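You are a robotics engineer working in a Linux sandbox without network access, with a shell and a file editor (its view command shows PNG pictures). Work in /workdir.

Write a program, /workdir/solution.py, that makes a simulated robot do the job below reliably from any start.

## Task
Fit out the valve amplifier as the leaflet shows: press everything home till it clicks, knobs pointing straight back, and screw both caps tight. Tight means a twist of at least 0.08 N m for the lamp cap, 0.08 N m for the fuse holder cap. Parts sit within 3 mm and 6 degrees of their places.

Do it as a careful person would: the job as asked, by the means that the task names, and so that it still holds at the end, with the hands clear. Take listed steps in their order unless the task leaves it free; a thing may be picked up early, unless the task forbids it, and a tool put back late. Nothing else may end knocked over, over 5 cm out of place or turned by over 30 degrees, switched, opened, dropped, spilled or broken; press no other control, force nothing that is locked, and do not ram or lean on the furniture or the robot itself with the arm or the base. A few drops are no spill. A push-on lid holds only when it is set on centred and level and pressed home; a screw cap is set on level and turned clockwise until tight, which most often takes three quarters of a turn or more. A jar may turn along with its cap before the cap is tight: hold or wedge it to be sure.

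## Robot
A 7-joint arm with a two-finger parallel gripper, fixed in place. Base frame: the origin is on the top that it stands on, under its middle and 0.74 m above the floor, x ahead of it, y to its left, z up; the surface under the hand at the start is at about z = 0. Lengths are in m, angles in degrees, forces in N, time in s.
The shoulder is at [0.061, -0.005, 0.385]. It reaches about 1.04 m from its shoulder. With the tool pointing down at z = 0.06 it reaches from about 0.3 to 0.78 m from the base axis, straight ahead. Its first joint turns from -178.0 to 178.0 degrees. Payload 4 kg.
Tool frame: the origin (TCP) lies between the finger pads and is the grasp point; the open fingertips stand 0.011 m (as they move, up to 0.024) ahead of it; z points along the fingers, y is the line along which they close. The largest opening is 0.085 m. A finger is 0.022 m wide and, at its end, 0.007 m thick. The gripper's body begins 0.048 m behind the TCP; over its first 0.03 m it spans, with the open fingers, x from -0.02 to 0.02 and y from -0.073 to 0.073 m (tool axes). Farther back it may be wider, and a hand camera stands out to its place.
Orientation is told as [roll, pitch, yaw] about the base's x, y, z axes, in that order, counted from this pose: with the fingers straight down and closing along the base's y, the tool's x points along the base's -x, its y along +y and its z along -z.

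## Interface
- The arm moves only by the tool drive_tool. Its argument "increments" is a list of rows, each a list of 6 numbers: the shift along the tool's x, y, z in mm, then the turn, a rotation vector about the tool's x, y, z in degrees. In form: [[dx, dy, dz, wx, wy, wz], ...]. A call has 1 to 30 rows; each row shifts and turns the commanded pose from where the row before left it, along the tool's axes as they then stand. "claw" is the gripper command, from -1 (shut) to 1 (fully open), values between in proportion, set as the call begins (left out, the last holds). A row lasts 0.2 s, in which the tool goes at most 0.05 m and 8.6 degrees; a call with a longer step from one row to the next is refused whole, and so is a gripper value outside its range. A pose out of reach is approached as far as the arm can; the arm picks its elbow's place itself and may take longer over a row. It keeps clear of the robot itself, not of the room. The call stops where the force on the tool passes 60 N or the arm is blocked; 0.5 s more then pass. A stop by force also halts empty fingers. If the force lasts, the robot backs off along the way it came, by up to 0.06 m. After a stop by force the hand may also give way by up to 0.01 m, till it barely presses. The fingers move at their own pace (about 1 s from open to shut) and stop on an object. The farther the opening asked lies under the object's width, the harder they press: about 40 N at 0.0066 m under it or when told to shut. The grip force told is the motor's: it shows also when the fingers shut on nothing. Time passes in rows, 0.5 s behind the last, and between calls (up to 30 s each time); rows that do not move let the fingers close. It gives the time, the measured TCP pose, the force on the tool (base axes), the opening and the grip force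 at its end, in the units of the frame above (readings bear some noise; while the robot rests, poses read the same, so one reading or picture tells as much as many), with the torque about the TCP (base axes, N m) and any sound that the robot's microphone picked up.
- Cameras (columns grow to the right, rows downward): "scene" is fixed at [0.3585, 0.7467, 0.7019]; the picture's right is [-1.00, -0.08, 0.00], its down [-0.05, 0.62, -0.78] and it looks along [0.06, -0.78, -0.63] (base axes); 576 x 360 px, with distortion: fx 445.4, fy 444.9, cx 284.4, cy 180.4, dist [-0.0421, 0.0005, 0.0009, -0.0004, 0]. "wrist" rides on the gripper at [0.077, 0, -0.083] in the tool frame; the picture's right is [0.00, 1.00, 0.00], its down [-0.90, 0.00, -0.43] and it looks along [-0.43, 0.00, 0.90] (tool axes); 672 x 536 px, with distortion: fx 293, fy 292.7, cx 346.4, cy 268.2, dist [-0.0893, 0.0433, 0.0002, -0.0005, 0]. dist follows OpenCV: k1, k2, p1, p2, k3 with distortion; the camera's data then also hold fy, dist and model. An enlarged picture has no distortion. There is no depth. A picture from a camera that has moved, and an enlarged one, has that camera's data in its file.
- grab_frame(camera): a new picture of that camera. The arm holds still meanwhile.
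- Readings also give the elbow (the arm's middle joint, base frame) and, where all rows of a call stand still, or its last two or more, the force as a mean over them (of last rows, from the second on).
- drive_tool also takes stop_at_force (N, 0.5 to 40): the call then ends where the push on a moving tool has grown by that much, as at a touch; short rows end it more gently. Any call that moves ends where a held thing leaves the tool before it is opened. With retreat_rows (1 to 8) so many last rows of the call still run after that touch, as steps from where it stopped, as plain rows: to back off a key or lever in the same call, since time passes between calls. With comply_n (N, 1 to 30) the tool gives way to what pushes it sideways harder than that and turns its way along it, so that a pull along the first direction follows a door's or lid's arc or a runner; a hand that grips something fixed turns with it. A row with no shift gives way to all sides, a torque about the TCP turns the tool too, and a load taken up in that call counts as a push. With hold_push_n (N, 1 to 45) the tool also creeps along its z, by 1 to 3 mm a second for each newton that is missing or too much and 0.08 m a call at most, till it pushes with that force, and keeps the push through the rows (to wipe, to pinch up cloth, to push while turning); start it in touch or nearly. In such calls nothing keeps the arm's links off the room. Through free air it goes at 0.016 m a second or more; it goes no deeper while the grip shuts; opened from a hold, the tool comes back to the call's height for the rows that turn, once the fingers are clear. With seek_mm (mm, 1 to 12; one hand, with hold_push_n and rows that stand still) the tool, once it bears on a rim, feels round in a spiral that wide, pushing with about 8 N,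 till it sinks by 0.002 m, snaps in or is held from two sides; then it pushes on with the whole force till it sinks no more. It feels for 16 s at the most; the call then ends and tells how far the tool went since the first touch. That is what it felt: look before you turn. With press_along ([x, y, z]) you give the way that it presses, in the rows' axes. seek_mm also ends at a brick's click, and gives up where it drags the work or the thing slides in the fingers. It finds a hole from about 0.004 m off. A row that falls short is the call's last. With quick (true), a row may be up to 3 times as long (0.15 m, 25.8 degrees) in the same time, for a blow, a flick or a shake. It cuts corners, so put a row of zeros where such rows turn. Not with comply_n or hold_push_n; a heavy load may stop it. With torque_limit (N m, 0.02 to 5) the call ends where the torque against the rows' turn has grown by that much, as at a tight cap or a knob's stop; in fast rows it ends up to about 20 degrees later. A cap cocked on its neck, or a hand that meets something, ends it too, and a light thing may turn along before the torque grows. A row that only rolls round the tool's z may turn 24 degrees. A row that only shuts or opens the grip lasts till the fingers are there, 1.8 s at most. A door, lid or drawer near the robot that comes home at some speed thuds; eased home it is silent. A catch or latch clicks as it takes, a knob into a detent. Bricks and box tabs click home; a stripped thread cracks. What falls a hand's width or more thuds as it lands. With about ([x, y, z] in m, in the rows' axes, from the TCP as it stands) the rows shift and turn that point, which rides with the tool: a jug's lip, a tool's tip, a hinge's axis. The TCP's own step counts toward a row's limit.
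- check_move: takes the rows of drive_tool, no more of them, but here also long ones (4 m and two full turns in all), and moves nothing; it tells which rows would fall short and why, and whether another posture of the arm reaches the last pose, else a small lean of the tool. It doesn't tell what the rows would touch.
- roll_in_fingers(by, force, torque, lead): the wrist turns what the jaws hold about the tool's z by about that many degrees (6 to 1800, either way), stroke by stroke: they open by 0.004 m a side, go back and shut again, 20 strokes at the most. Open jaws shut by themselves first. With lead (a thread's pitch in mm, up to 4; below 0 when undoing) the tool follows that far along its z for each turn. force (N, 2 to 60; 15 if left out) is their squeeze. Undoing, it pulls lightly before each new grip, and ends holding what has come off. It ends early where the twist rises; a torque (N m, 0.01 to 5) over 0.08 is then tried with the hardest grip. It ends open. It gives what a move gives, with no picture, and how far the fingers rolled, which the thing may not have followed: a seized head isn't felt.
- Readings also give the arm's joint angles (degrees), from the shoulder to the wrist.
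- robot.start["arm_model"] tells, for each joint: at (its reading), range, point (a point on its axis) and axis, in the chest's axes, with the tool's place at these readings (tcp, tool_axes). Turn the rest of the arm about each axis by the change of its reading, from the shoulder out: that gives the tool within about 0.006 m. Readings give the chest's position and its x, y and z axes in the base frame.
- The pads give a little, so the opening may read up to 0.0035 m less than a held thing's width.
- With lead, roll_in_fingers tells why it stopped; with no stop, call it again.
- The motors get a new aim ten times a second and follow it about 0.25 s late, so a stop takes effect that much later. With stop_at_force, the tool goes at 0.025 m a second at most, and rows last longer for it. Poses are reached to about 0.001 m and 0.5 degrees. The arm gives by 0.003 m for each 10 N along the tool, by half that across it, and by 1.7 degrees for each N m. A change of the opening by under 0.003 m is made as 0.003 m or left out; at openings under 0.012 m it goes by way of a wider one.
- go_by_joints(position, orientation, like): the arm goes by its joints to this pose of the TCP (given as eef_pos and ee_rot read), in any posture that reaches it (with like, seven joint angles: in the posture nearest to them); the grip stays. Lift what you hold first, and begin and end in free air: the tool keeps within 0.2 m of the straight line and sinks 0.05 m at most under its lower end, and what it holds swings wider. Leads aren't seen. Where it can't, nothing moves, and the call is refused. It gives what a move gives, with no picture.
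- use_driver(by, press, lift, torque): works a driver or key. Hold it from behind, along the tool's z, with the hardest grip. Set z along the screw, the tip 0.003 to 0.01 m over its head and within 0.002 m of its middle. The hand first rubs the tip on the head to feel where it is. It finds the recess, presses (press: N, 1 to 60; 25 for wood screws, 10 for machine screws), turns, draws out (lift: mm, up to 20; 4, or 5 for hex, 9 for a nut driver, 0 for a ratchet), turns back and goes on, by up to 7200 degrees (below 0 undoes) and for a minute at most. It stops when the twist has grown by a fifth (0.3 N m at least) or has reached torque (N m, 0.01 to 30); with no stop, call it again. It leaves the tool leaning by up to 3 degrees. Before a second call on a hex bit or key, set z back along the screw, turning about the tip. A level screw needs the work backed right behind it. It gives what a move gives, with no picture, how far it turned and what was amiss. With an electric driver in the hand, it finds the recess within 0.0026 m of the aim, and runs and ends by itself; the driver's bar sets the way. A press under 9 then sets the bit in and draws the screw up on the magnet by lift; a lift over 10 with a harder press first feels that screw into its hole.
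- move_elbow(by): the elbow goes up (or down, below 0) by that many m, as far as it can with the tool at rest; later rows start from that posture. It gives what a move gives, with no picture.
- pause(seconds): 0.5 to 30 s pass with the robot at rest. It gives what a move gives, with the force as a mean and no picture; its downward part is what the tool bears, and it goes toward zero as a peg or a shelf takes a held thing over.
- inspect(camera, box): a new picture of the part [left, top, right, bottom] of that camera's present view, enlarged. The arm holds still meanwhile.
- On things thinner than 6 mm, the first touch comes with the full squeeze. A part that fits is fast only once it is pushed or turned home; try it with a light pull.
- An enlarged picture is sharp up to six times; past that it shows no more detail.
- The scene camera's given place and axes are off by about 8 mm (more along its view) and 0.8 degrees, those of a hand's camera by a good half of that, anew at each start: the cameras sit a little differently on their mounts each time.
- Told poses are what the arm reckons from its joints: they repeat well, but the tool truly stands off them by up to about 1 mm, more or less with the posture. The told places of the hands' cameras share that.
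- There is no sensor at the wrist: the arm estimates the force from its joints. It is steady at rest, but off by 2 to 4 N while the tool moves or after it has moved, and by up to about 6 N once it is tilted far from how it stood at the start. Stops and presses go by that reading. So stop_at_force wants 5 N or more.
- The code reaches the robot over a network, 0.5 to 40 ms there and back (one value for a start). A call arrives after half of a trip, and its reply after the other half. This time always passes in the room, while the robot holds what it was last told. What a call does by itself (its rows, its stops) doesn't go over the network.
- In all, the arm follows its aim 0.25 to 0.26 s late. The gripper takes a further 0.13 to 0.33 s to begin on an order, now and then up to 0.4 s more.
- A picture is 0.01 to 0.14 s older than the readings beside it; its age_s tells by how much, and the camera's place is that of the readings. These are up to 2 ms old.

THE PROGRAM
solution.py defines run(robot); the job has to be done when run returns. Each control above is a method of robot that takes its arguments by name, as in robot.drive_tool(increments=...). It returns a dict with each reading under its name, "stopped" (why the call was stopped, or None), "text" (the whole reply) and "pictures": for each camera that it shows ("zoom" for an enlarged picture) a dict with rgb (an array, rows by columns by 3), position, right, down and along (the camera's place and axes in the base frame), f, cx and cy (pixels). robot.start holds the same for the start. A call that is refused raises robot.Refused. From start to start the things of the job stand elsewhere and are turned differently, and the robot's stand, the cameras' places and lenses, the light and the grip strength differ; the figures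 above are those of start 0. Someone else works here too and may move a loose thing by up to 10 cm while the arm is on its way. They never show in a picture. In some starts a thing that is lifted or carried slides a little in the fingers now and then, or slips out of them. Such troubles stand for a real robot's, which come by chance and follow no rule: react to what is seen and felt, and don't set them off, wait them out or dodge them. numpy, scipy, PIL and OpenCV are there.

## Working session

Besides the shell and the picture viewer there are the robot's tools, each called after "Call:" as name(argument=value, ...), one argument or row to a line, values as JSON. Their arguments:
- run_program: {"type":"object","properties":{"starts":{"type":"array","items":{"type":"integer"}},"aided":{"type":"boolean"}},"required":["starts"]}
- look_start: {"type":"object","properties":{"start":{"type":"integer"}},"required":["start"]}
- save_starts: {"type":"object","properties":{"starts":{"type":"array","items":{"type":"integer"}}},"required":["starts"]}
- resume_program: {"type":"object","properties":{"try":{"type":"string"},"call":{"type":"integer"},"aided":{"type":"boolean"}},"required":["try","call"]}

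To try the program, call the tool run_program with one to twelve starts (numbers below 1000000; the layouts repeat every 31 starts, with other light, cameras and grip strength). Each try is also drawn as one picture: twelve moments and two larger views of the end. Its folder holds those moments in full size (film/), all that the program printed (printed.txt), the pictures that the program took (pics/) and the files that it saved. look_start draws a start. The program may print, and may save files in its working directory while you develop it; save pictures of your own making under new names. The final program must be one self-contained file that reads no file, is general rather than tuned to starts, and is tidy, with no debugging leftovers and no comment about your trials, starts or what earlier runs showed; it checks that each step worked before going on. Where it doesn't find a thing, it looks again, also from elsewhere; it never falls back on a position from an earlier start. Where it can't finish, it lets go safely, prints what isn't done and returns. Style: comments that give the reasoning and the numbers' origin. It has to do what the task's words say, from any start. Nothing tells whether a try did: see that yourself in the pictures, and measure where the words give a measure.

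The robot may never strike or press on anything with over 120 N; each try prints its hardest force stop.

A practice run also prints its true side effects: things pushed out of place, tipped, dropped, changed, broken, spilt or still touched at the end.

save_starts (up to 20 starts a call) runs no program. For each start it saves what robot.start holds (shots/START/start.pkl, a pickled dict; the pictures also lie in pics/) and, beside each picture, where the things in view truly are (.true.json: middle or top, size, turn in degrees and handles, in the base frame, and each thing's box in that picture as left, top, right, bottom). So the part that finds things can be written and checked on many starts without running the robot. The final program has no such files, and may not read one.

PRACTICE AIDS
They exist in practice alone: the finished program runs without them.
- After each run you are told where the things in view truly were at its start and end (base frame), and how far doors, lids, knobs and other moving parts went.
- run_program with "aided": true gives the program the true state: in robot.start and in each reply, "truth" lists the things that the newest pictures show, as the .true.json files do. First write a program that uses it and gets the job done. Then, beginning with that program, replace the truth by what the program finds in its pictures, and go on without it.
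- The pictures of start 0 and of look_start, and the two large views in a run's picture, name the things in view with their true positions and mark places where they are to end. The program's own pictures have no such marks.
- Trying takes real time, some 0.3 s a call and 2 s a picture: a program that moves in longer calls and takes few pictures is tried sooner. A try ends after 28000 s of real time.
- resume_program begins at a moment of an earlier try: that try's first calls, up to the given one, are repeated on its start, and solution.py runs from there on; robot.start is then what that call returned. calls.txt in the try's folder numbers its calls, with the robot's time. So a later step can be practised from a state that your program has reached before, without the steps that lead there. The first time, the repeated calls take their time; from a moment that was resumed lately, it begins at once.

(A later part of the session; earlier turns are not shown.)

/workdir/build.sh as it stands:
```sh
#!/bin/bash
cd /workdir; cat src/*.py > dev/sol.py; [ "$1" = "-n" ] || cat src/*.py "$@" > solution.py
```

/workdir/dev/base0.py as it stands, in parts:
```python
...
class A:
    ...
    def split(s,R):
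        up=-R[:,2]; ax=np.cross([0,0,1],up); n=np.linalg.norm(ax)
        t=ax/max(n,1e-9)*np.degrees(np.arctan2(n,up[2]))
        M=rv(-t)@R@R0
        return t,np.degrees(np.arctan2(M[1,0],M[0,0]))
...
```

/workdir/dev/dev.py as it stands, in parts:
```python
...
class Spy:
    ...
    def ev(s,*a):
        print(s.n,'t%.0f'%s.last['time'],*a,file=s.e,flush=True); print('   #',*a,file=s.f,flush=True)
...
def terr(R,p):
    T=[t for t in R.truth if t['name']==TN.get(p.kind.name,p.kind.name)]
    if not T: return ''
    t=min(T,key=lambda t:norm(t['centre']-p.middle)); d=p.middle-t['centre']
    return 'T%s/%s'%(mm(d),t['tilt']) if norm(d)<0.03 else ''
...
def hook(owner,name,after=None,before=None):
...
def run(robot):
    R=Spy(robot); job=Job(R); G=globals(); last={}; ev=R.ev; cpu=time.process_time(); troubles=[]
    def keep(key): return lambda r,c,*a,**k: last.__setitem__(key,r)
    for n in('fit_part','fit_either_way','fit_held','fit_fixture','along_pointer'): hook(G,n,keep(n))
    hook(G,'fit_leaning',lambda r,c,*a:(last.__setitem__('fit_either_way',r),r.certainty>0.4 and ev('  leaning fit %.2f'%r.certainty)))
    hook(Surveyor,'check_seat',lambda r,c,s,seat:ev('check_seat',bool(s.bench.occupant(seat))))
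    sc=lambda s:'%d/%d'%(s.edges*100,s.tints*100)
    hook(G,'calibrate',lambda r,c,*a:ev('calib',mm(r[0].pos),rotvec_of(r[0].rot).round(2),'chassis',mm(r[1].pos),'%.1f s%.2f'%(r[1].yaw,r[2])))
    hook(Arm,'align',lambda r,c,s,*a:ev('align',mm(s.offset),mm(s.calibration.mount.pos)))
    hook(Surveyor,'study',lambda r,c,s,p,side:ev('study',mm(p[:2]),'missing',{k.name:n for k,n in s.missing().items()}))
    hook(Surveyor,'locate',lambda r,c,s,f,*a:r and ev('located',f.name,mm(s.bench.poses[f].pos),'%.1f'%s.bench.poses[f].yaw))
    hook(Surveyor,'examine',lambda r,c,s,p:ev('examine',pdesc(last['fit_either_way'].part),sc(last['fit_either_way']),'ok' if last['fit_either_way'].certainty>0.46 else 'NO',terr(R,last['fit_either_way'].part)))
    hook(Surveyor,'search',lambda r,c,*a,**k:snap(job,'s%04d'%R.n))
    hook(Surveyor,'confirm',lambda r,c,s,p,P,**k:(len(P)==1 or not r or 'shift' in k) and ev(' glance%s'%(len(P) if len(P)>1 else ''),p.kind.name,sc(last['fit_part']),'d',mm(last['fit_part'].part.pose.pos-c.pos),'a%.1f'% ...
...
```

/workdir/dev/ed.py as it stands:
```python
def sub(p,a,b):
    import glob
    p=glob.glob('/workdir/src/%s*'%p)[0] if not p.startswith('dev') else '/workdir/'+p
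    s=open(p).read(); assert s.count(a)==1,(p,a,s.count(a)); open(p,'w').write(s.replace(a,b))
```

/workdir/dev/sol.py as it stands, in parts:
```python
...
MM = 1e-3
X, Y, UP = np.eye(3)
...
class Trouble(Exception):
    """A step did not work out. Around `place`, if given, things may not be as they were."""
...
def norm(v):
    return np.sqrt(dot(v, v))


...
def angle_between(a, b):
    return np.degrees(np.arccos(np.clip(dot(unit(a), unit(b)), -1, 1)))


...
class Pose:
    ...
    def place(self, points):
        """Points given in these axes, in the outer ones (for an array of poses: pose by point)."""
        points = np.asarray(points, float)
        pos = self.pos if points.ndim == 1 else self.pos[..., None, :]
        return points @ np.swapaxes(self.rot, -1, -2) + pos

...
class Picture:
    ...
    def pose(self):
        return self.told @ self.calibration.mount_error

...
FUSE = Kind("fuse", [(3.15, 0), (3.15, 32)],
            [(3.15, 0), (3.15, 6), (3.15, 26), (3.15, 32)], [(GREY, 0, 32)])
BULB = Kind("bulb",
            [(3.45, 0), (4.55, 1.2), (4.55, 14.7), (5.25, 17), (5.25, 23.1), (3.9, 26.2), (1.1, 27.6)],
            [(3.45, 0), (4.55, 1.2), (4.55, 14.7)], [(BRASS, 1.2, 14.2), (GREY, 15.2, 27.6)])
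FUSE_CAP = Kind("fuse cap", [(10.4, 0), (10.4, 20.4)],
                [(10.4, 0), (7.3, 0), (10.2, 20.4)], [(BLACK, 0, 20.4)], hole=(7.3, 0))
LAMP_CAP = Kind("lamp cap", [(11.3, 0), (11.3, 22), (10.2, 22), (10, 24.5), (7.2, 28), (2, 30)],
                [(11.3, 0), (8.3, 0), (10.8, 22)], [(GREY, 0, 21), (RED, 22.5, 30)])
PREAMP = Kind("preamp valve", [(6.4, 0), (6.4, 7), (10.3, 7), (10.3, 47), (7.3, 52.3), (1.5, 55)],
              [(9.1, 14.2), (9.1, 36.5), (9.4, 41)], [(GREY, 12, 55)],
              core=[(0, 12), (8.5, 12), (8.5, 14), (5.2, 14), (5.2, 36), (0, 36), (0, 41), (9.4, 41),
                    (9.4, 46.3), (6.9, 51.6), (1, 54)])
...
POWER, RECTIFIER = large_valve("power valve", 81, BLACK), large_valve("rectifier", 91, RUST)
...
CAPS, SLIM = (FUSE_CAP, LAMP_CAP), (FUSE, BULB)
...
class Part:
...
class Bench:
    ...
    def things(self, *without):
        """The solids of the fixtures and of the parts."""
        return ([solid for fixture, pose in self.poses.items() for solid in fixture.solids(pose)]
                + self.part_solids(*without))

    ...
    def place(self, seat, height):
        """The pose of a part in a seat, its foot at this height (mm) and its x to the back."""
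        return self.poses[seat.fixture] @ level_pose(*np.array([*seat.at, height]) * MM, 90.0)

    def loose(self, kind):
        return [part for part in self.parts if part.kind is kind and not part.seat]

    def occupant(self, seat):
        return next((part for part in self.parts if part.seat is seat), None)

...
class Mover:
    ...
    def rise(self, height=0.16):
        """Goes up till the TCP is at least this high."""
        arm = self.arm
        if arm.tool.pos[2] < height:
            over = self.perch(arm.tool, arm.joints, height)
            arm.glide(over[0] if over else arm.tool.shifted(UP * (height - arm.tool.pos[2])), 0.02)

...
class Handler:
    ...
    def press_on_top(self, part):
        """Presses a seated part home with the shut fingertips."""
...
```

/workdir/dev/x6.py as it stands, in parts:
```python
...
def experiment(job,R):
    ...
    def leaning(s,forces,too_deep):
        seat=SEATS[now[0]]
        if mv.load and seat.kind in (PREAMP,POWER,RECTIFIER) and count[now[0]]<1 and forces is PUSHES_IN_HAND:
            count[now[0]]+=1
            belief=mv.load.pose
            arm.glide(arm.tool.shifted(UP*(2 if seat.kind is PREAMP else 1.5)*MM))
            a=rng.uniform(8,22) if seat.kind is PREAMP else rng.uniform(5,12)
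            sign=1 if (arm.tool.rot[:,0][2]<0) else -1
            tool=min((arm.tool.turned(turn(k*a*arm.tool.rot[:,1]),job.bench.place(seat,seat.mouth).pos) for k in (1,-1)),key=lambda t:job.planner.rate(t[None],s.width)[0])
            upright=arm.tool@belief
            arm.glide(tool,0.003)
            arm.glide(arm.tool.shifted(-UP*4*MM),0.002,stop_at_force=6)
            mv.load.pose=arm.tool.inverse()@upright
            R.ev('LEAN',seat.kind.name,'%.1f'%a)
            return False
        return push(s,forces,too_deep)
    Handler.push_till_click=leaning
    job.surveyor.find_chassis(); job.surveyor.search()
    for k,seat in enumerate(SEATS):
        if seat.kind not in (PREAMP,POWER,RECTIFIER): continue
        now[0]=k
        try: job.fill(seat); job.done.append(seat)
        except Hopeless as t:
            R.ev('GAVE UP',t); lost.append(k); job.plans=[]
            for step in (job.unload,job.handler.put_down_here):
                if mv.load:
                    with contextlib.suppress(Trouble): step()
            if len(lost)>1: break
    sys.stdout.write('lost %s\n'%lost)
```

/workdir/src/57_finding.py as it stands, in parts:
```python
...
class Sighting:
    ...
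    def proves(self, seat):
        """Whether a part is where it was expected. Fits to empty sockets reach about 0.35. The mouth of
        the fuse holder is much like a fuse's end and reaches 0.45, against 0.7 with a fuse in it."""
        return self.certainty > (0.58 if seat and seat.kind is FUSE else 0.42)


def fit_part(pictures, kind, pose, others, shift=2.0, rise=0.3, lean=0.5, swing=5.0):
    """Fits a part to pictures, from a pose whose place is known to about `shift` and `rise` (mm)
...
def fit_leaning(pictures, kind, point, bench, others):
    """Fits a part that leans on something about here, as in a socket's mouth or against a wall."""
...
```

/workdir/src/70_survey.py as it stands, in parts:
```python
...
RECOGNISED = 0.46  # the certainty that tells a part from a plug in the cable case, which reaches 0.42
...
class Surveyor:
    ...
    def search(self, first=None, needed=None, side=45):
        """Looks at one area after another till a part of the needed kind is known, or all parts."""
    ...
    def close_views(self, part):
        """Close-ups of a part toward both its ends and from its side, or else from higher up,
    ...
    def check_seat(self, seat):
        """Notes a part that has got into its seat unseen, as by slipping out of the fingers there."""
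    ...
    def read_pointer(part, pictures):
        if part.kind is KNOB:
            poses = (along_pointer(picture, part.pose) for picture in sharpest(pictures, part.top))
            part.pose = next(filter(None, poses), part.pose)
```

```bash
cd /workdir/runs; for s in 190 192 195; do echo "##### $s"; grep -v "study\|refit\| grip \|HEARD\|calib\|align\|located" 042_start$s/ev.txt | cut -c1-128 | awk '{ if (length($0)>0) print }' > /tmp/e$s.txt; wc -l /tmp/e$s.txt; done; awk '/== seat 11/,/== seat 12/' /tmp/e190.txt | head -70
```

```text
##### 190
181 /tmp/e190.txt
##### 192
155 /tmp/e192.txt
##### 195
135 /tmp/e195.txt
152 t237 == seat 11 preamp valve
152 t237 PLAN preamp valve (530 207 41) up1 c0.2 a0 h24 tilt1 -> seat cpu0
156 t242  glance preamp valve 59/78 d (-1.1 0.4 0.0) a0.1 z13.6  T(-1.4 -2.3 0.1)/0 
164 t253  held 63/92 d (-0.8 -0.9 -1.3) a0.2  TAKEN T(-2.3 -2.1 -0.1)/1
171 t259 LEAN preamp valve 9.5
171 t259  inserted foot (-0.1 -0.1 60.6) clicks 0
174 t262  glance preamp valve 66/79 d (3.5 0.1 -1.3) a2.2 z58.4  T(-0.9 -1.3 -2.1)/10 
186 t282 STOP stopped in row 4: the force on the tool passed its limit at 60 N (the readings are from after the stop); the c
188 t284  top press False
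188 t284 TROUBLE the preamp valve does not click
205 t302  glance4 preamp valve 25/82 d (2.6 0.1 0.1) a3.4 z58.4  T(-3.5 -1.9 1.9)/27 FAIL
215 t321 examine preamp valve (677 280 52) LY155/70 16/94 NO 
224 t338 examine preamp valve (658 270 16) LY-60/126 22/96 NO 
234 t357 examine preamp valve (629 282 47) LY139/65 25/93 NO 
234 t357 PLAN preamp valve (456 200 11) LY23/90 c6.8 a90 h10 tilt15 -> lay cpu2
238 t370  glance preamp valve 63/88 d (0.3 0.2 -0.0) a0.9 z11.7  T(-1.0 -2.0 0.5)/90 
246 t379  sound dz-2.1 tool-4.1
251 t385  held 20/49 d (7.4 12.4 -0.2) a4.0  TAKEN T(6.2 10.7 -3.6)/89
256 t392  glance preamp valve 63/84 d (0.3 0.3 -0.2) a0.7 z8.0  T(-0.5 -2.0 -1.9)/90 
256 t392 PLAN preamp valve (360 239 8) LY60/90 c4.2 a45 h31 tilt45 -> seat cpu0
260 t396  glance preamp valve 55/38 d (-0.7 -3.6 0.0) a0.7 z8.1  T(-1.5 -5.4 -1.9)/90 
260 t396 TROUBLE the preamp valve has shifted
262 t399 PLAN preamp valve (359 236 8) LY60/90 c4.2 a45 h31 tilt45 -> seat cpu0
266 t403  glance preamp valve 56/39 d (0.1 0.3 0.0) a0.0 z8.1  T(-1.4 -5.1 -1.8)/90 
274 t413  sound dz2.2 tool1.0
279 t421  held 64/94 d (-0.4 1.2 -0.5) a1.4  TAKEN T(-2.0 -0.8 -5.8)/1
284 t434 STOP stopped in row 2: it sank and bears again, or is held from two sides; the commanded pose is now the measured o
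286 t435  held 63/95 d (0.1 -0.5 1.0) a0.9  TAKEN T(-0.9 -1.7 -5.6)/18
292 t444  inserted foot (-0.5 0.2 55.8) clicks 0
295 t448  glance preamp valve 53/82 d (0.6 -0.1 -0.3) a3.0 z57.2  T(-3.3 4.7 0.7)/31 
311 t476  top press False
311 t476 TROUBLE the preamp valve does not click
322 t490 check_seat False
339 t510  glance4 preamp valve 17/56 d (-0.1 -2.2 0.0) a1.7 z57.2  T(-3.4 4.6 0.7)/31 FAIL
351 t536 examine preamp valve (492 0 64) LY60/90 62/87 ok T(-1.7 -2.5 1.0)/90
363 t559 examine preamp valve (495 -169 24) up24 22/81 NO 
373 t583 examine preamp valve (658 270 17) LY-59/127 20/92 NO 
384 t604 examine preamp valve (630 284 16) LY-23/123 15/77 NO 
384 t604 PLAN preamp valve (492 0 64) LY60/90 c4.4 a52 h38 tilt38 -> seat cpu0
390 t625  glance preamp valve 63/92 d (0.6 1.4 -0.1) a1.6 z64.1  T(-1.8 -0.7 1.0)/90 
396 t632  sound dz-1.2 tool-1.2
403 t646  held 63/91 d (-0.1 0.9 0.6) a2.3  TAKEN T(1.4 -2.3 1.6)/8
408 t658 STOP stopped in row 2: it sank and bears again, or is held from two sides; the commanded pose is now the measured o
410 t660  held 33/92 d (0.5 -2.1 12.8) a4.0   T(4.2 -7.9 12.5)/31
414 t670 STOP stopped in row 2: it sank and bears again, or is held from two sides; the commanded pose is now the measured o
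416 t672  held 35/94 d (0.2 -0.7 16.2) a1.0   T(4.1 -7.7 15.7)/31
420 t680 STOP stopped in row 2: it sank and bears again, or is held from two sides; the commanded pose is now the measured o
422 t682  held 30/95 d (0.1 -0.9 12.5) a0.3  TAKEN T(4.4 -7.8 11.8)/31
422 t682 TROUBLE the preamp valve does not go in
423 t682  held 34/95 d (0.2 -0.5 12.8) a0.7  TAKEN T(4.5 -8.0 11.6)/31
425 t684  held 34/94 d (-0.8 1.4 9.0) a3.8   T(4.4 -7.3 8.5)/29
430 t695 STOP stopped in row 2: it sank and bears again, or is held from two sides; the commanded pose is now the measured o
432 t697  held 31/93 d (0.0 -0.1 14.6) a0.2  TAKEN T(4.8 -7.5 13.6)/30
436 t708 STOP stopped in row 2: it sank and bears again, or is held from two sides; the commanded pose is now the measured o
438 t710  held 30/94 d (1.1 -2.2 14.6) a4.6   T(4.3 -7.6 12.8)/31
442 t719 STOP stopped in row 2: it sank and bears again, or is held from two sides; the commanded pose is now the measured o
444 t721  held 34/94 d (0.1 -0.1 15.6) a0.4   T(4.3 -7.7 13.9)/31
444 t721 TROUBLE the preamp valve does not go in
445 t721  held 31/94 d (0.1 0.1 15.8) a0.6   T(4.3 -7.6 14.0)/31
448 t726  held 25/98 d (0.4 -1.3 14.3) a2.9   T(2.4 -8.4 13.1)/31
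454 t748  held 29/98 d (-0.5 1.8 12.5) a3.2   T(1.8 -8.0 10.4)/32
460 t770  held 29/96 d (-0.4 0.5 9.9) a0.5   T(2.2 -8.9 7.8)/34
464 t790  inserted foot (0.9 1.4 13.3) clicks 0
467 t793  glance preamp valve 14/54 d (2.2 1.3 -0.0) a1.0 z13.7  T(-0.6 0.3 10.2)/90 FAIL
480 t818  glance3 preamp valve 13/53 d (1.4 -7.5 -0.1) a3.0 z13.7  T(-0.6 0.3 10.2)/90 FAIL
480 t818 TROUBLE the preamp valve is not where it should be
508 t854 examine preamp valve (529 205 30) LY-75/89 50/91 ok T(-1.2 -1.9 -0.4)/90
519 t873 examine preamp valve (587 343 15) LY155/140 27/94 NO 
530 t899 examine preamp valve (308 463 17) LY66/124 7/62 NO 
540 t920 examine preamp valve (771 377 56) LY167/58 14/98 NO 
```

```bash
cd /workdir/runs; awk '/== seat 12/,/== seat 16/' /tmp/e192.txt | head -60; echo; awk '/== seat 18/,/xxx/' /tmp/e195.txt | head -50
```

```text
659 t1100 == seat 12 preamp valve
659 t1100 PLAN None cpu5
659 t1100 TROUBLE the fingers cannot get at the preamp valve
677 t1122 PLAN None cpu4
677 t1122 TROUBLE the fingers cannot get at the preamp valve
693 t1142 PLAN None cpu5
693 t1142 TROUBLE the fingers cannot get at the preamp valve
709 t1162 PLAN None cpu5
709 t1162 TROUBLE the fingers cannot get at the preamp valve
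725 t1182 PLAN None cpu4
725 t1182 TROUBLE the fingers cannot get at the preamp valve
741 t1201 PLAN None cpu4
741 t1201 TROUBLE the fingers cannot get at the preamp valve
757 t1221 PLAN None cpu4
757 t1221 TROUBLE the fingers cannot get at the preamp valve
773 t1240 PLAN None cpu4
773 t1240 TROUBLE the fingers cannot get at the preamp valve
789 t1260 PLAN None cpu4
789 t1260 TROUBLE the fingers cannot get at the preamp valve
805 t1280 PLAN None cpu4
805 t1280 TROUBLE the fingers cannot get at the preamp valve
821 t1299 PLAN None cpu4
821 t1299 TROUBLE the fingers cannot get at the preamp valve
837 t1319 PLAN None cpu5
837 t1319 TROUBLE the fingers cannot get at the preamp valve
853 t1338 GAVE UP gave up on the preamp valve
853 t1338 == seat 16 power valve

598 t911 == seat 18 rectifier
598 t911 PLAN rectifier (358 405 15) LY-98/92 c6.3 a90 h85 tilt2 -> lay cpu2
602 t919  glance rectifier 78/89 d (1.2 0.5 0.0) a0.2 z16.7  T(1.2 1.0 0.1)/92 
605 t924  sound dz0.0 tool0.1
611 t935  held 62/76 d (-0.1 0.6 -2.3) a1.5  TAKEN T(0.5 0.5 -0.9)/92
616 t941  glance rectifier 80/71 d (1.7 1.0 0.3) a1.1 z16.9  T(1.7 0.6 -0.0)/92 
616 t941 PLAN rectifier (120 360 14) LY121/92 c2.1 a37 h46 tilt55 -> seat cpu0
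620 t946  glance rectifier 70/73 d (-0.7 -0.3 -0.2) a0.2 z16.7  T(1.1 0.4 -0.1)/92 
623 t949  sound dz0.0 tool-0.1
628 t959  held 63/90 d (-1.0 0.3 -0.2) a0.5  TAKEN T(0.0 1.0 -0.5)/1
635 t965 LEAN rectifier 6.7
637 t966  held 52/88 d (-3.8 0.1 -2.6) a5.7  TAKEN T(-4.3 1.2 -1.1)/6
645 t974  held 52/91 d (0.3 -0.1 0.3) a0.6  TAKEN T(-3.6 1.1 -1.6)/0
651 t980  inserted foot (0.7 0.5 63.0) clicks 0
654 t984  glance rectifier 10/22 d (1.5 1.4 -2.1) a2.5 z61.8   FAIL
665 t1000  glance3 rectifier 14/5 d (0.9 1.6 0.3) a3.5 z61.8   FAIL
665 t1000 TROUBLE the rectifier is not where it should be
677 t1019 check_seat False
695 t1043  glance3 fuse cap 18/15 d (3.2 0.0 -0.1) a1.5 z7.6   FAIL
695 t1043  glance4 knob 37/39 d (0.9 -5.7 0.1) a2.8 z7.6 ptr -6.5 T(-0.9 7.6 -0.4)/0 FAIL
695 t1043  glance4 lamp cap 9/0 d (0.4 -1.9 -0.0) a2.4 z7.8   FAIL
705 t1061 examine rectifier (224 -53 18) LY175/98 58/90 ok T(0.7 1.1 -0.5)/98
716 t1084 examine lamp cap (225 -118 19) LY-81/90 77/80 ok 
727 t1107 examine knob (208 -158 18) up0 55/66 ok 
738 t1127 examine fuse cap (258 -115 17) up0 51/65 ok 
738 t1127 PLAN None cpu7
738 t1127 TROUBLE the fingers cannot get at the rectifier
756 t1154 PLAN None cpu7
756 t1154 TROUBLE the fingers cannot get at the rectifier
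773 t1179 PLAN None cpu7
773 t1179 TROUBLE the fingers cannot get at the rectifier
790 t1204 PLAN None cpu7
790 t1204 TROUBLE the fingers cannot get at the rectifier
808 t1231 PLAN None cpu7
808 t1231 TROUBLE the fingers cannot get at the rectifier
825 t1256 PLAN None cpu6
825 t1256 TROUBLE the fingers cannot get at the rectifier
842 t1280 PLAN None cpu7
842 t1280 TROUBLE the fingers cannot get at the rectifier
859 t1305 PLAN None cpu7
859 t1305 TROUBLE the fingers cannot get at the rectifier
876 t1330 PLAN None cpu7
876 t1330 TROUBLE the fingers cannot get at the rectifier
893 t1355 PLAN None cpu7
893 t1355 GAVE UP gave up on the rectifier
```

```bash
cd /workdir/runs; awk '$1>=276 && $1<=294' 042_start190/log.txt | cut -c1-200; echo;  awk '$1>=401 && $1<=410' 042_start190/log.txt | cut -c1-200; echo; awk '/== seat 10/,/== seat 12/' /tmp/e192.txt | cut -c1-120
```

```text
276 drive incre=4 t 415.3 [371.5, 254.4, 49.6] [0, -45, -120] F [0.6, 0.6, -2.1] Tz -0.35 w 20.5 38 q [48, 73, 3, 65, 7, 85, 11]  
277 drive incre=22 t 420.4 [431.1, 13.9, 169.9] [0, 45, -61] F [-1.9, 0.5, -1.9] Tz -0.44 w 20.5 38 q [-42, 58, -36, 93, -3, 67, 132]  
278 drive incre=2 t 421.3 [426.8, 16.9, 135.3] [0, 46, -61] F [-5.9, 1.2, 6.5] Tz 0.07 w 20.5 38 q [-41, 63, -35, 93, -1, 65, 133]  
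279 inspect
280 grab_frame
281 drive incre=3 t 422.6 [427.3, 16.3, 132.7] [-1, 45, -61] F [-13.9, 1.9, 16.4] Tz 0.15 w 20.5 38 q [-40, 62, -35, 93, -1, 64, 133]  
282 drive incre=3 t 423.7 [429.1, 15.2, 132.0] [0, 44, -60] F [-19.0, 2.1, 36.0] Tz 0.19 w 20.9 38 q [-41, 62, -35, 93, -1, 63, 133]  
283 drive incre=8 stop_=7.0 t 425.0 [429.6, 15.2, 131.5] [0, 44, -60] F [-0.8, -0.6, -0.8] Tz -0.35 w 20.9 37 q [-41, 62, -35, 93, 0, 63, 133]  stopped in row 3: the force on the tool changed by as mu
284 drive incre=2 hold_=10 seek_=3 t 433.8 [421.2, 20.8, 104.6] [4, 52, -56] F [-1.3, -0.5, 0.9] Tz -0.17 w 20.9 37 q [-43, 70, -36, 89, 0, 67, 138]  stopped in row 2: it sank and bears again, or is h
285 drive incre=5 t 435.3 [421.4, 20.9, 129.3] [4, 52, -55] F [0.1, -0.6, -2.8] Tz -0.31 w 20.9 38 q [-43, 68, -37, 90, -1, 68, 137]  
286 inspect
287 drive incre=3 t 437.3 [430.6, 15.6, 125.7] [0, 43, -61] F [1.3, -1.0, -1.4] Tz -0.1 w 20.9 38 q [-41, 62, -35, 94, 0, 60, 132]  
288 drive incre=1 t 438.0 [432.1, 16.0, 122.7] [0, 42, -61] F [0.6, -0.2, -0.1] Tz -0.04 w 20.9 38 q [-40, 62, -35, 94, 1, 61, 132]  
289 drive incre=5 stop_=7.0 t 440.3 [432.0, 15.2, 108.9] [0, 43, -61] F [0.7, -2.2, -1.3] Tz -0.22 w 20.5 37 q [-40, 64, -35, 94, 1, 60, 132]  
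290 drive incre=4 hold_=16 t 441.6 [431.7, 15.1, 104.8] [0, 44, -61] F [0.7, -4.1, 17.2] Tz -0.15 w 20.5 38 q [-41, 65, -35, 93, 1, 60, 133]  
291 drive incre=4 hold_=26 t 443.0 [431.7, 14.7, 104.3] [0, 44, -61] F [-1.5, -6.0, 26.7] Tz -0.06 w 20.5 38 q [-41, 66, -35, 92, 1, 61, 133]  
292 drive incre=3 hold_=3 t 444.1 [431.4, 15.3, 104.9] [0, 43, -61] F [-0.1, -3.3, 4.4] Tz -0.18 w 20.5 38 q [-40, 65, -35, 93, 1, 60, 132]  
293 drive incre=1 claw=-0.22 t 445.6 [431.3, 15.4, 104.9] [0, 43, -61] F [0.1, -0.5, -0.9] Tz -0.26 w 33.1 0 q [-40, 64, -35, 94, 1, 59, 132]  
294 drive incre=5 t 447.9 [431.5, 15.8, 150.7] [0, 43, -61] F [-1.1, -0.1, -3.4] Tz -0.61 w 33.1 0 q [-41, 60, -37, 94, 0, 63, 131]  

401 go_by  t 645.5 [414.8, 45.9, 159.2] [0, -52, -61] F [-0.8, 1.0, -1.0] Tz -0.12 w 20.5 38 q [51, 49, 4, 125, 66, 51, 9]  
402 drive incre=1 t 646.2 [413.4, 47.6, 139.6] [0, -52, -61] F [-2.7, 6.3, 7.4] Tz -0.11 w 20.5 38 q [51, 52, 4, 125, 67, 50, 6]  
403 inspect
404 grab_frame
405 drive incre=3 t 647.5 [415.4, 48.1, 133.1] [0, -54, -61] F [-6.9, 8.9, 12.9] Tz -0.03 w 20.5 38 q [52, 54, 5, 123, 67, 51, 5]  
406 drive incre=2 t 648.4 [416.7, 47.8, 123.5] [0, -54, -61] F [-4.6, 8.0, 9.2] Tz -0.11 w 20.5 38 q [53, 56, 5, 123, 68, 50, 3]  
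407 drive incre=5 stop_=7.0 t 649.6 [417.0, 48.5, 120.2] [1, -54, -61] F [0.8, 1.8, 0.3] Tz -0.22 w 20.5 38 q [53, 57, 5, 123, 68, 50, 2]  stopped in row 3: the force on the tool changed by as much as
408 drive incre=2 hold_=10 seek_=3 t 657.6 [412.0, 58.1, 102.1] [0, -54, -62] F [1.0, 1.6, 0.1] Tz -0.47 w 20.5 37 q [53, 59, 4, 121, 66, 51, 2]  stopped in row 2: it sank and bears again, or is held 
409 drive incre=7 t 659.5 [412.2, 57.3, 135.1] [0, -54, -62] F [0.7, 2.0, -2.1] Tz -0.45 w 20.5 38 q [52, 54, 4, 122, 64, 53, 6]  
410 inspect

131 t241 == seat 10 preamp valve
131 t241 PLAN preamp valve (239 632 39) up1 c0.2 a0 h24 tilt1 -> seat cpu0
137 t256  glance preamp valve 76/72 d (-0.4 0.3 0.0) a0.2 z11.9  T(1.1 0.4 -1.6)/0 
146 t270  held 73/89 d (-0.3 0.4 1.1) a0.1  TAKEN T(1.4 1.0 -0.7)/1
153 t276 LEAN preamp valve 8.8
153 t276  inserted foot (-0.8 -0.2 60.3) clicks 0
156 t279  glance preamp valve 40/30 d (0.9 1.2 0.1) a1.2 z58.2  T(-2.9 -6.0 -0.3)/24 FAIL
166 t294  glance3 preamp valve 27/43 d (0.7 -1.8 0.5) a1.9 z58.2  T(-2.9 -6.0 -0.3)/25 FAIL
166 t294 TROUBLE the preamp valve is not where it should be
177 t312 check_seat False
207 t357 examine preamp valve (531 429 53) up13 16/99 NO 
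216 t375 examine preamp valve (340 676 46) LY11/105 13/46 NO 
228 t401 examine preamp valve (489 410 55) up19 14/98 NO 
228 t401 PLAN preamp valve (237 512 38) up1 c0.2 a0 h24 tilt1 -> seat cpu0
234 t421  glance preamp valve 74/75 d (1.1 -0.1 0.0) a0.1 z11.5  T(0.9 0.4 -2.0)/0 
243 t436  held 74/90 d (-1.1 -1.2 0.7) a2.6  TAKEN T(1.6 0.6 -0.3)/1
248 t448 STOP stopped in row 2: it sank and bears again, or is held from two sides; the commanded pose is now the measur
250 t450  held 36/38 d (0.4 1.6 12.3) a3.0  TAKEN T(1.4 0.4 7.9)/31
256 t458  inserted foot (5.3 7.9 46.1) clicks 0
259 t461  glance preamp valve 39/32 d (1.0 1.4 -0.2) a1.0 z52.2  T(-2.2 -5.0 -4.3)/29 FAIL
269 t476  glance3 preamp valve 24/50 d (1.8 -2.9 0.9) a2.2 z52.2  T(-2.2 -5.0 -4.3)/29 FAIL
269 t476 TROUBLE the preamp valve is not where it should be
279 t492 check_seat False
305 t528 examine preamp valve (406 395 9) LY-89/89 66/82 ok T(1.2 -0.0 -1.4)/90
315 t548 examine preamp valve (340 671 49) LY159/124 18/37 NO 
327 t575 examine preamp valve (485 410 49) up27 12/99 NO 
342 t612 examine preamp valve (546 433 26) up23 10/99 NO 
342 t612 PLAN preamp valve (190 541 9) LY-97/90 c6.3 END a90 h28 tilt0 -> lay cpu3
348 t633  glance preamp valve 70/90 d (1.0 -0.4 0.1) a0.8 z9.0  T(1.3 0.2 -1.8)/90 
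351 t637  sound dz0.0 tool-0.4
361 t656  glance preamp valve 36/31 d (-2.1 0.9 0.0) a5.7 z9.5  T(12.8 -1.3 -1.5)/90 FAIL
374 t679  glance3 preamp valve 42/61 d (-1.4 -0.0 -1.6) a10.7 z9.5  T(12.8 -1.3 -1.5)/90 FAIL
374 t679 TROUBLE the preamp valve is not where it should be
402 t718 examine preamp valve (108 361 8) LY84/89 73/80 ok T(1.5 -0.1 -2.1)/90
412 t735 examine preamp valve (316 622 65) up45 19/44 NO 
427 t781 examine preamp valve (-106 230 40) LY85/122 5/65 NO 
427 t781 PLAN preamp valve (108 361 8) LY84/89 c3.2 a45 h31 tilt44 -> seat cpu1
432 t794  glance preamp valve 73/49 d (-0.7 -1.1 -0.0) a0.1 z8.4  T(0.8 -1.2 -2.1)/90 
439 t802  sound dz0.4 tool-0.6
446 t814  held 95/93 d (-0.2 0.6 1.0) a1.2  TAKEN T(1.0 0.9 -1.1)/1
453 t821  inserted foot (1.0 0.4 52.7) clicks 1
455 t824 == seat 11 preamp valve
455 t824 PLAN None cpu4
455 t824 TROUBLE the fingers cannot get at the preamp valve
484 t865 examine preamp valve (316 446 60) LY35/90 75/88 ok T(1.0 1.0 -1.2)/91
484 t865 PLAN preamp valve (316 446 60) LY35/90 c4.7 a60 h34 tilt30 -> seat cpu0
487 t870  glance preamp valve 69/91 d (-0.1 -0.0 0.1) a0.2 z60.7  T(1.0 0.8 -1.2)/91 
490 t874  sound dz0.0 tool-0.1
495 t883  held 73/87 d (-0.1 -0.0 -0.6) a0.2  TAKEN T(1.3 -0.5 -1.0)/1
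502 t890 LEAN preamp valve 13.7
502 t890  inserted foot (0.2 0.3 60.5) clicks 0
505 t893  glance preamp valve 52/81 d (-0.1 -0.1 0.0) a0.7 z58.2  T(-6.5 1.1 -0.3)/25 
519 t911  top press False
519 t911 TROUBLE the preamp valve does not click
537 t928  glance4 preamp valve 16/56 d (2.7 0.1 0.1) a4.2 z58.2  T(-6.2 2.7 1.7)/30 FAIL
546 t942 examine preamp valve (303 353 78) up0 49/75 ok T(8.5 -1.8 -5.8)/30
546 t942 PLAN preamp valve (303 353 78) up0 c0.2 a0 h24 tilt0 -> seat cpu0
550 t951  glance preamp valve 55/71 d (0.1 1.4 0.0) a0.0 z50.7  T(8.6 -0.4 -5.8)/30 
558 t961  held 42/46 d (-0.6 -1.2 19.7) a0.7  TAKEN T(4.2 6.2 14.3)/30
565 t969  inserted foot (0.4 -1.0 60.7) clicks 0
568 t972  glance preamp valve 24/25 d (1.2 -1.4 0.0) a2.2 z58.2   FAIL
577 t984  glance3 preamp valve 22/32 d (2.2 1.1 1.6) a4.0 z58.2   FAIL
577 t984 TROUBLE the preamp valve is not where it should be
589 t1004 check_seat False
617 t1041 examine preamp valve (302 388 60) LY27/89 76/88 ok T(1.1 1.0 -1.3)/90
617 t1041 PLAN preamp valve (302 388 60) LY27/89 c7.0 END a90 h28 tilt1 -> lay cpu2
621 t1049  glance preamp valve 79/89 d (0.5 -1.0 0.0) a0.7 z60.3  T(1.4 0.3 -1.3)/90 
624 t1052  sound dz0.0 tool-1.1
633 t1066  glance preamp valve 74/79 d (8.5 1.5 0.1) a12.0 z9.2  T(1.1 -0.0 -1.9)/90 
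633 t1066 PLAN preamp valve (123 360 9) LY102/90 c3.3 a45 h31 tilt45 -> seat cpu1
637 t1073  glance preamp valve 76/43 d (0.2 -0.3 -0.1) a0.5 z9.1  T(1.1 -0.4 -1.9)/90 
645 t1082  sound dz0.3 tool-0.9
650 t1090  held 91/91 d (0.2 -0.6 -0.6) a0.2  TAKEN T(1.7 -0.1 -2.0)/0
657 t1098  inserted foot (-0.1 -1.3 52.2) clicks 1
659 t1100 == seat 12 preamp valve
```

```bash
cd /workdir/runs; python3 - <<'E'
import glob,re,collections
C=collections.defaultdict(list); N=collections.Counter()
for f in sorted(glob.glob('0[234]*_start*/ev.txt')):
    L=open(f).read().split('\n'); last=None
    for l in L:
        m=re.search(r'glance\d? (.*?) \d+/\d+ d .* a(\S+) z(\S+)(.*)',l)
        if m:
            t=re.search(r'T\(.*\)/(\d+)',m[4]); last=(m[1],float(m[2]),float(m[3]),int(t[1]) if t else None)
        m=re.search(r'top press (\w+)',l)
        if m and last:
            N[last[0],m[1],f[:3]=='042']+=1
            if last[3] is not None: C[last[0],m[1]].append(last[3])
print(N)
for k,v in C.items(): print(k,sorted(collections.Counter(v).items()))
E
grep -h "top press\|LEAN\|leaning fit" 042_start19*/ev.txt | awk '{$1="";$2=""; printf "%s;", $0}'
```

```text
Counter({('shield', 'True', False): 151, ('bulb', 'True', False): 117, ('knob', 'True', False): 38, ('preamp valve', 'False', True): 7, ('power valve', 'False', True): 4, ('preamp valve', 'False', False): 2, ('preamp valve', 'True', False): 2, ('rectifier', 'True', False): 1, ('power valve', 'True', False): 1, ('knob', 'False', False): 1, ('rectifier', 'False', True): 1, ('preamp valve', 'True', True): 1})
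('knob', 'True') [(0, 25)]
('rectifier', 'True') [(1, 1)]
('shield', 'True') [(0, 77)]
('bulb', 'True') [(0, 4)]
('power valve', 'True') [(0, 1)]
('preamp valve', 'True') [(1, 1), (2, 1), (5, 1)]
('preamp valve', 'False') [(8, 1), (10, 1), (24, 1), (25, 1), (27, 1), (30, 1), (31, 1), (90, 1)]
('power valve', 'False') [(7, 1), (8, 1), (9, 2)]
('rectifier', 'False') [(7, 1)]
  LEAN preamp valve 8.3;  top press False;  LEAN preamp valve 9.5;  top press False;  top press False;  LEAN preamp valve 20.3;  top press False;  LEAN power valve 10.7;  top press False;  LEAN power valve 10.3;  leaning fit 0.56;  LEAN rectifier 7.0;  top press False;  LEAN preamp valve 20.7;  leaning fit 0.64;  LEAN preamp valve 17.1;  leaning fit 0.65;  LEAN preamp valve 10.7;  leaning fit 0.61;  LEAN power valve 11.7;  leaning fit 0.62;  LEAN power valve 9.2;  top press False;  leaning fit 0.56;  LEAN rectifier 8.9;  leaning fit 0.60;  LEAN preamp valve 8.8;  LEAN preamp valve 13.7;  top press False;  LEAN power valve 11.3;  top press False;  LEAN power valve 7.3;  top press False;  LEAN rectifier 10.0;  leaning fit 0.60;  LEAN preamp valve 17.9;  top press True;  LEAN preamp valve 11.0;  top press False;  LEAN preamp valve 18.4;  top press False;  leaning fit 0.71;  LEAN power valve 5.3;  LEAN power valve 6.9;  LEAN rectifier 6.7;
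```

```bash
cd /workdir/dev; python3 - <<'E'
from ed import sub
sub('70','''        """Notes a part that has got into its seat unseen, as by slipping out of the fingers there."""
        bench = self.bench
        pictures = self.close_views(Part(seat.kind, bench.place(seat, seat.snug)))
        sighting = max((fit_part(pictures, seat.kind, bench.place(seat, height), bench.things(), 1, 1.5, 2)
                        for height in np.arange(seat.home, seat.snug + 8, 3)), key=lambda s: s.score)
        if sighting.proves(seat):
            sighting.part.seat = seat
            bench.parts.append(sighting.part)
            self.read_pointer(sighting.part, pictures)
''','''        """Looks afresh at what is in a seat, and gives the part if one is properly in. It may have got
        there unseen, by slipping out of the fingers. One that leans there is noted as loose."""
        bench, kind = self.bench, seat.kind
        snug = Part(kind, bench.place(seat, seat.snug))
        pictures = self.close_views(snug)
        bench.parts = [part for part in bench.parts if part.seat is not seat]
        others = bench.things()
        sighting = max((fit_part(pictures, kind, bench.place(seat, height), others, 1, 1.5, 2)
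                        for height in np.arange(seat.home, seat.snug + 8, 3)), key=lambda s: s.score)
        if sighting.certainty < 0.6 and len(pictures) > 1:
            leaning = fit_leaning(pictures, kind, snug.middle, bench, others)
            sighting = leaning if leaning.certainty > max(sighting.certainty, RECOGNISED) else sighting
        if sighting.proves(seat):
            part = sighting.part
            # A valve whose pins have missed their holes leans by 7 degrees or more.
            straight = angle_between(part.pose.axis, UP) < (4.5 if kind in VALVES else 12)
            part.seat = seat if straight and norm((part.middle - snug.middle)[:2]) < 5 * MM else None
            bench.parts.append(part)
            self.read_pointer(part, pictures)
        return bench.occupant(seat)
''')
sub('35','''CAPS, SLIM = (FUSE_CAP, LAMP_CAP), (FUSE, BULB)''','''CAPS, SLIM, VALVES = (FUSE_CAP, LAMP_CAP), (FUSE, BULB), (PREAMP, POWER, RECTIFIER)''')
sub('90','''            self.surveyor.check_seat(seat)
            if self.bench.occupant(seat):
                return
''','''            if self.surveyor.check_seat(seat):
                return
''')
sub('90','''            handler.press_on_top(part)
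            if not part.clicked:  # likewise
                part.seat = None
                raise Trouble(f"the {seat.kind.name} does not click", part.middle)
''','''            place = part.middle
            # A valve that leans would shoot out from under the fingers.
            if seat.kind in VALVES and not (part := self.surveyor.check_seat(seat)):
                raise Trouble(f"the {seat.kind.name} does not stand straight in its socket", place)
            handler.press_on_top(part)
            if not part.clicked:
                if part := self.surveyor.check_seat(seat):
                    part.seat = None  # likewise
                raise Trouble(f"the {seat.kind.name} does not click", place)
''')
E
python3 - <<'E'
s=open('/workdir/dev/dev.py').read()
s=s.replace("""hook(Surveyor,'check_seat',lambda r,c,s,seat:ev('check_seat',bool(s.bench.occupant(seat))))""",
"""ups=[]; hook(G,'fit_part',lambda r,c,*a,**k:len(a)==7 and ups.append(r))
    def seatchk(r,c,s,seat):
        u=max(ups,key=lambda x:x.score); ups.clear(); l=last.pop('fit_either_way',None); new=[p for p in s.bench.parts if p not in c]
        ev('check_seat',seat.kind.name,'IN' if r else 'LOOSE' if new else 'empty','up %.2f/%.0f'%(u.certainty,angle_between(u.part.pose.axis,UP)),'lean %.2f/%.0f'%(l.certainty,angle_between(l.part.pose.axis,UP)) if l else '',terr(R,new[0]) if new else '')
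    hook(Surveyor,'check_seat',seatchk,lambda s,seat:(last.pop('fit_either_way',None),list(s.bench.parts))[1])""")
open('/workdir/dev/dev.py','w').write(s)
s=open('/workdir/dev/x6.py').read()
s=s.replace("""        if seat.kind not in (PREAMP,POWER,RECTIFIER): continue
        now[0]=k
""","""        now[0]=k
        if k in (0,4,6,7,8,9,11,14,17,18): job.mover.rise(); job.surveyor.check_seat(seat)
        if k in (0,1,2,3,5,13): continue
""").replace("count[now[0]]<1 and forces","count[now[0]]<1 and now[0]!=17 and forces").replace("rng.uniform(8,22) if seat.kind is PREAMP else rng.uniform(5,12)","rng.uniform(3,18) if seat.kind is PREAMP else rng.uniform(7,12)")
s=s.replace("if k in (0,1,2,3,5,13): continue","if k in (0,1,2,3,5,8,9,13,15): continue")
open('/workdir/dev/x6.py','w').write(s)
E
cd ..; sed -n '/def recover/,/def finish/p' src/90_job.py; ./build.sh dev/dev.py dev/x6.py; python3 -c "import solution"
```

```text
    def recover(self, trouble, seat):
        if not self.mover.load and self.arm.width < 0.06:
            self.mover.rise()
            self.arm.open_to(FULLY_OPEN)
        if self.mover.load:
            self.handler.measure_held()
        if trouble.place is None:
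            return
        at_seat = norm((trouble.place - self.bench.place(seat, 0).pos)[:2]) < 0.07
        if at_seat and self.surveyor.missing()[seat.kind] and not self.bench.occupant(seat):
            self.mover.rise()
            if self.surveyor.check_seat(seat):
                return
        self.surveyor.search(trouble.place, seat.kind)

    def fetch(self, seat):
        for side in (45, 0, 22):  # each search looks from other sides
            if not self.bench.loose(seat.kind):
                self.surveyor.search(needed=seat.kind, side=side)
        if not self.bench.loose(seat.kind):
            raise Hopeless(f"no {seat.kind.name} is to be seen")
        planner = self.planner
        transfer = planner.choose(seat)
        if not transfer:
            place = self.bench.loose(seat.kind)[0].middle
            raise Trouble(f"the fingers cannot get at the {seat.kind.name}", place)
        if transfer.goals:
            self.handler.pick(transfer)
            self.plans, self.stuck = [lambda: transfer.goals], False
            if transfer.goals[0].seat is seat:  # a second try, wherever the chassis may be by then
                self.plans.append(lambda: planner.seat_goals(seat))
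            else:
                planner.detours += 1
        else:
            self.handler.drag(transfer)

    def unload(self):
        """Puts the held part where it was meant to go. If that has failed, the part may have been
        misjudged, so it is put down anywhere and examined afresh."""
        if self.plans:
            self.handler.put(self.plans.pop(0)())
        else:
            held = self.handler.held()
            goals = self.planner.standing_goals(held) + self.planner.lying_goals(held)
            goals = [goal for goal in goals if not (goal.seat and self.stuck)]  # a hole is tried once
            self.stuck = True
            part = self.handler.put(goals, wary=False)
            self.bench.parts.remove(part)
            self.surveyor.examine(part)

    def fasten(self, part):
        """Does the next thing that a seated part needs; tells whether it needs no more."""
        seat, handler = part.seat, self.handler
        if seat.kind is KNOB and abs(wrap(self.bench.place(seat, 0).yaw - part.pose.yaw)) > POINTER_WITHIN:
            part.seat, part.clicked = None, False  # it counts as loose again, so it is put on anew
            return False
        if seat.kind in CAPS:
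            if not handler.screw_tight(part):
                raise Trouble("the cap does not get tight")
        elif seat.snug > seat.home and not part.clicked:
            place = part.middle
            # A valve that leans would shoot out from under the fingers.
            if seat.kind in VALVES and not (part := self.surveyor.check_seat(seat)):
                raise Trouble(f"the {seat.kind.name} does not stand straight in its socket", place)
            handler.press_on_top(part)
            if not part.clicked:
                if part := self.surveyor.check_seat(seat):
                    part.seat = None  # likewise
                raise Trouble(f"the {seat.kind.name} does not click", place)
        else:
            return True
        part.pose = Pose(self.bench.place(seat, seat.home).pos, part.pose.rot)
        if seat.kind is KNOB or not part.clicked:
            self.surveyor.glance(part, shift=0.5, rise=1)
        return seat.kind in CAPS

    def finish(self):
```

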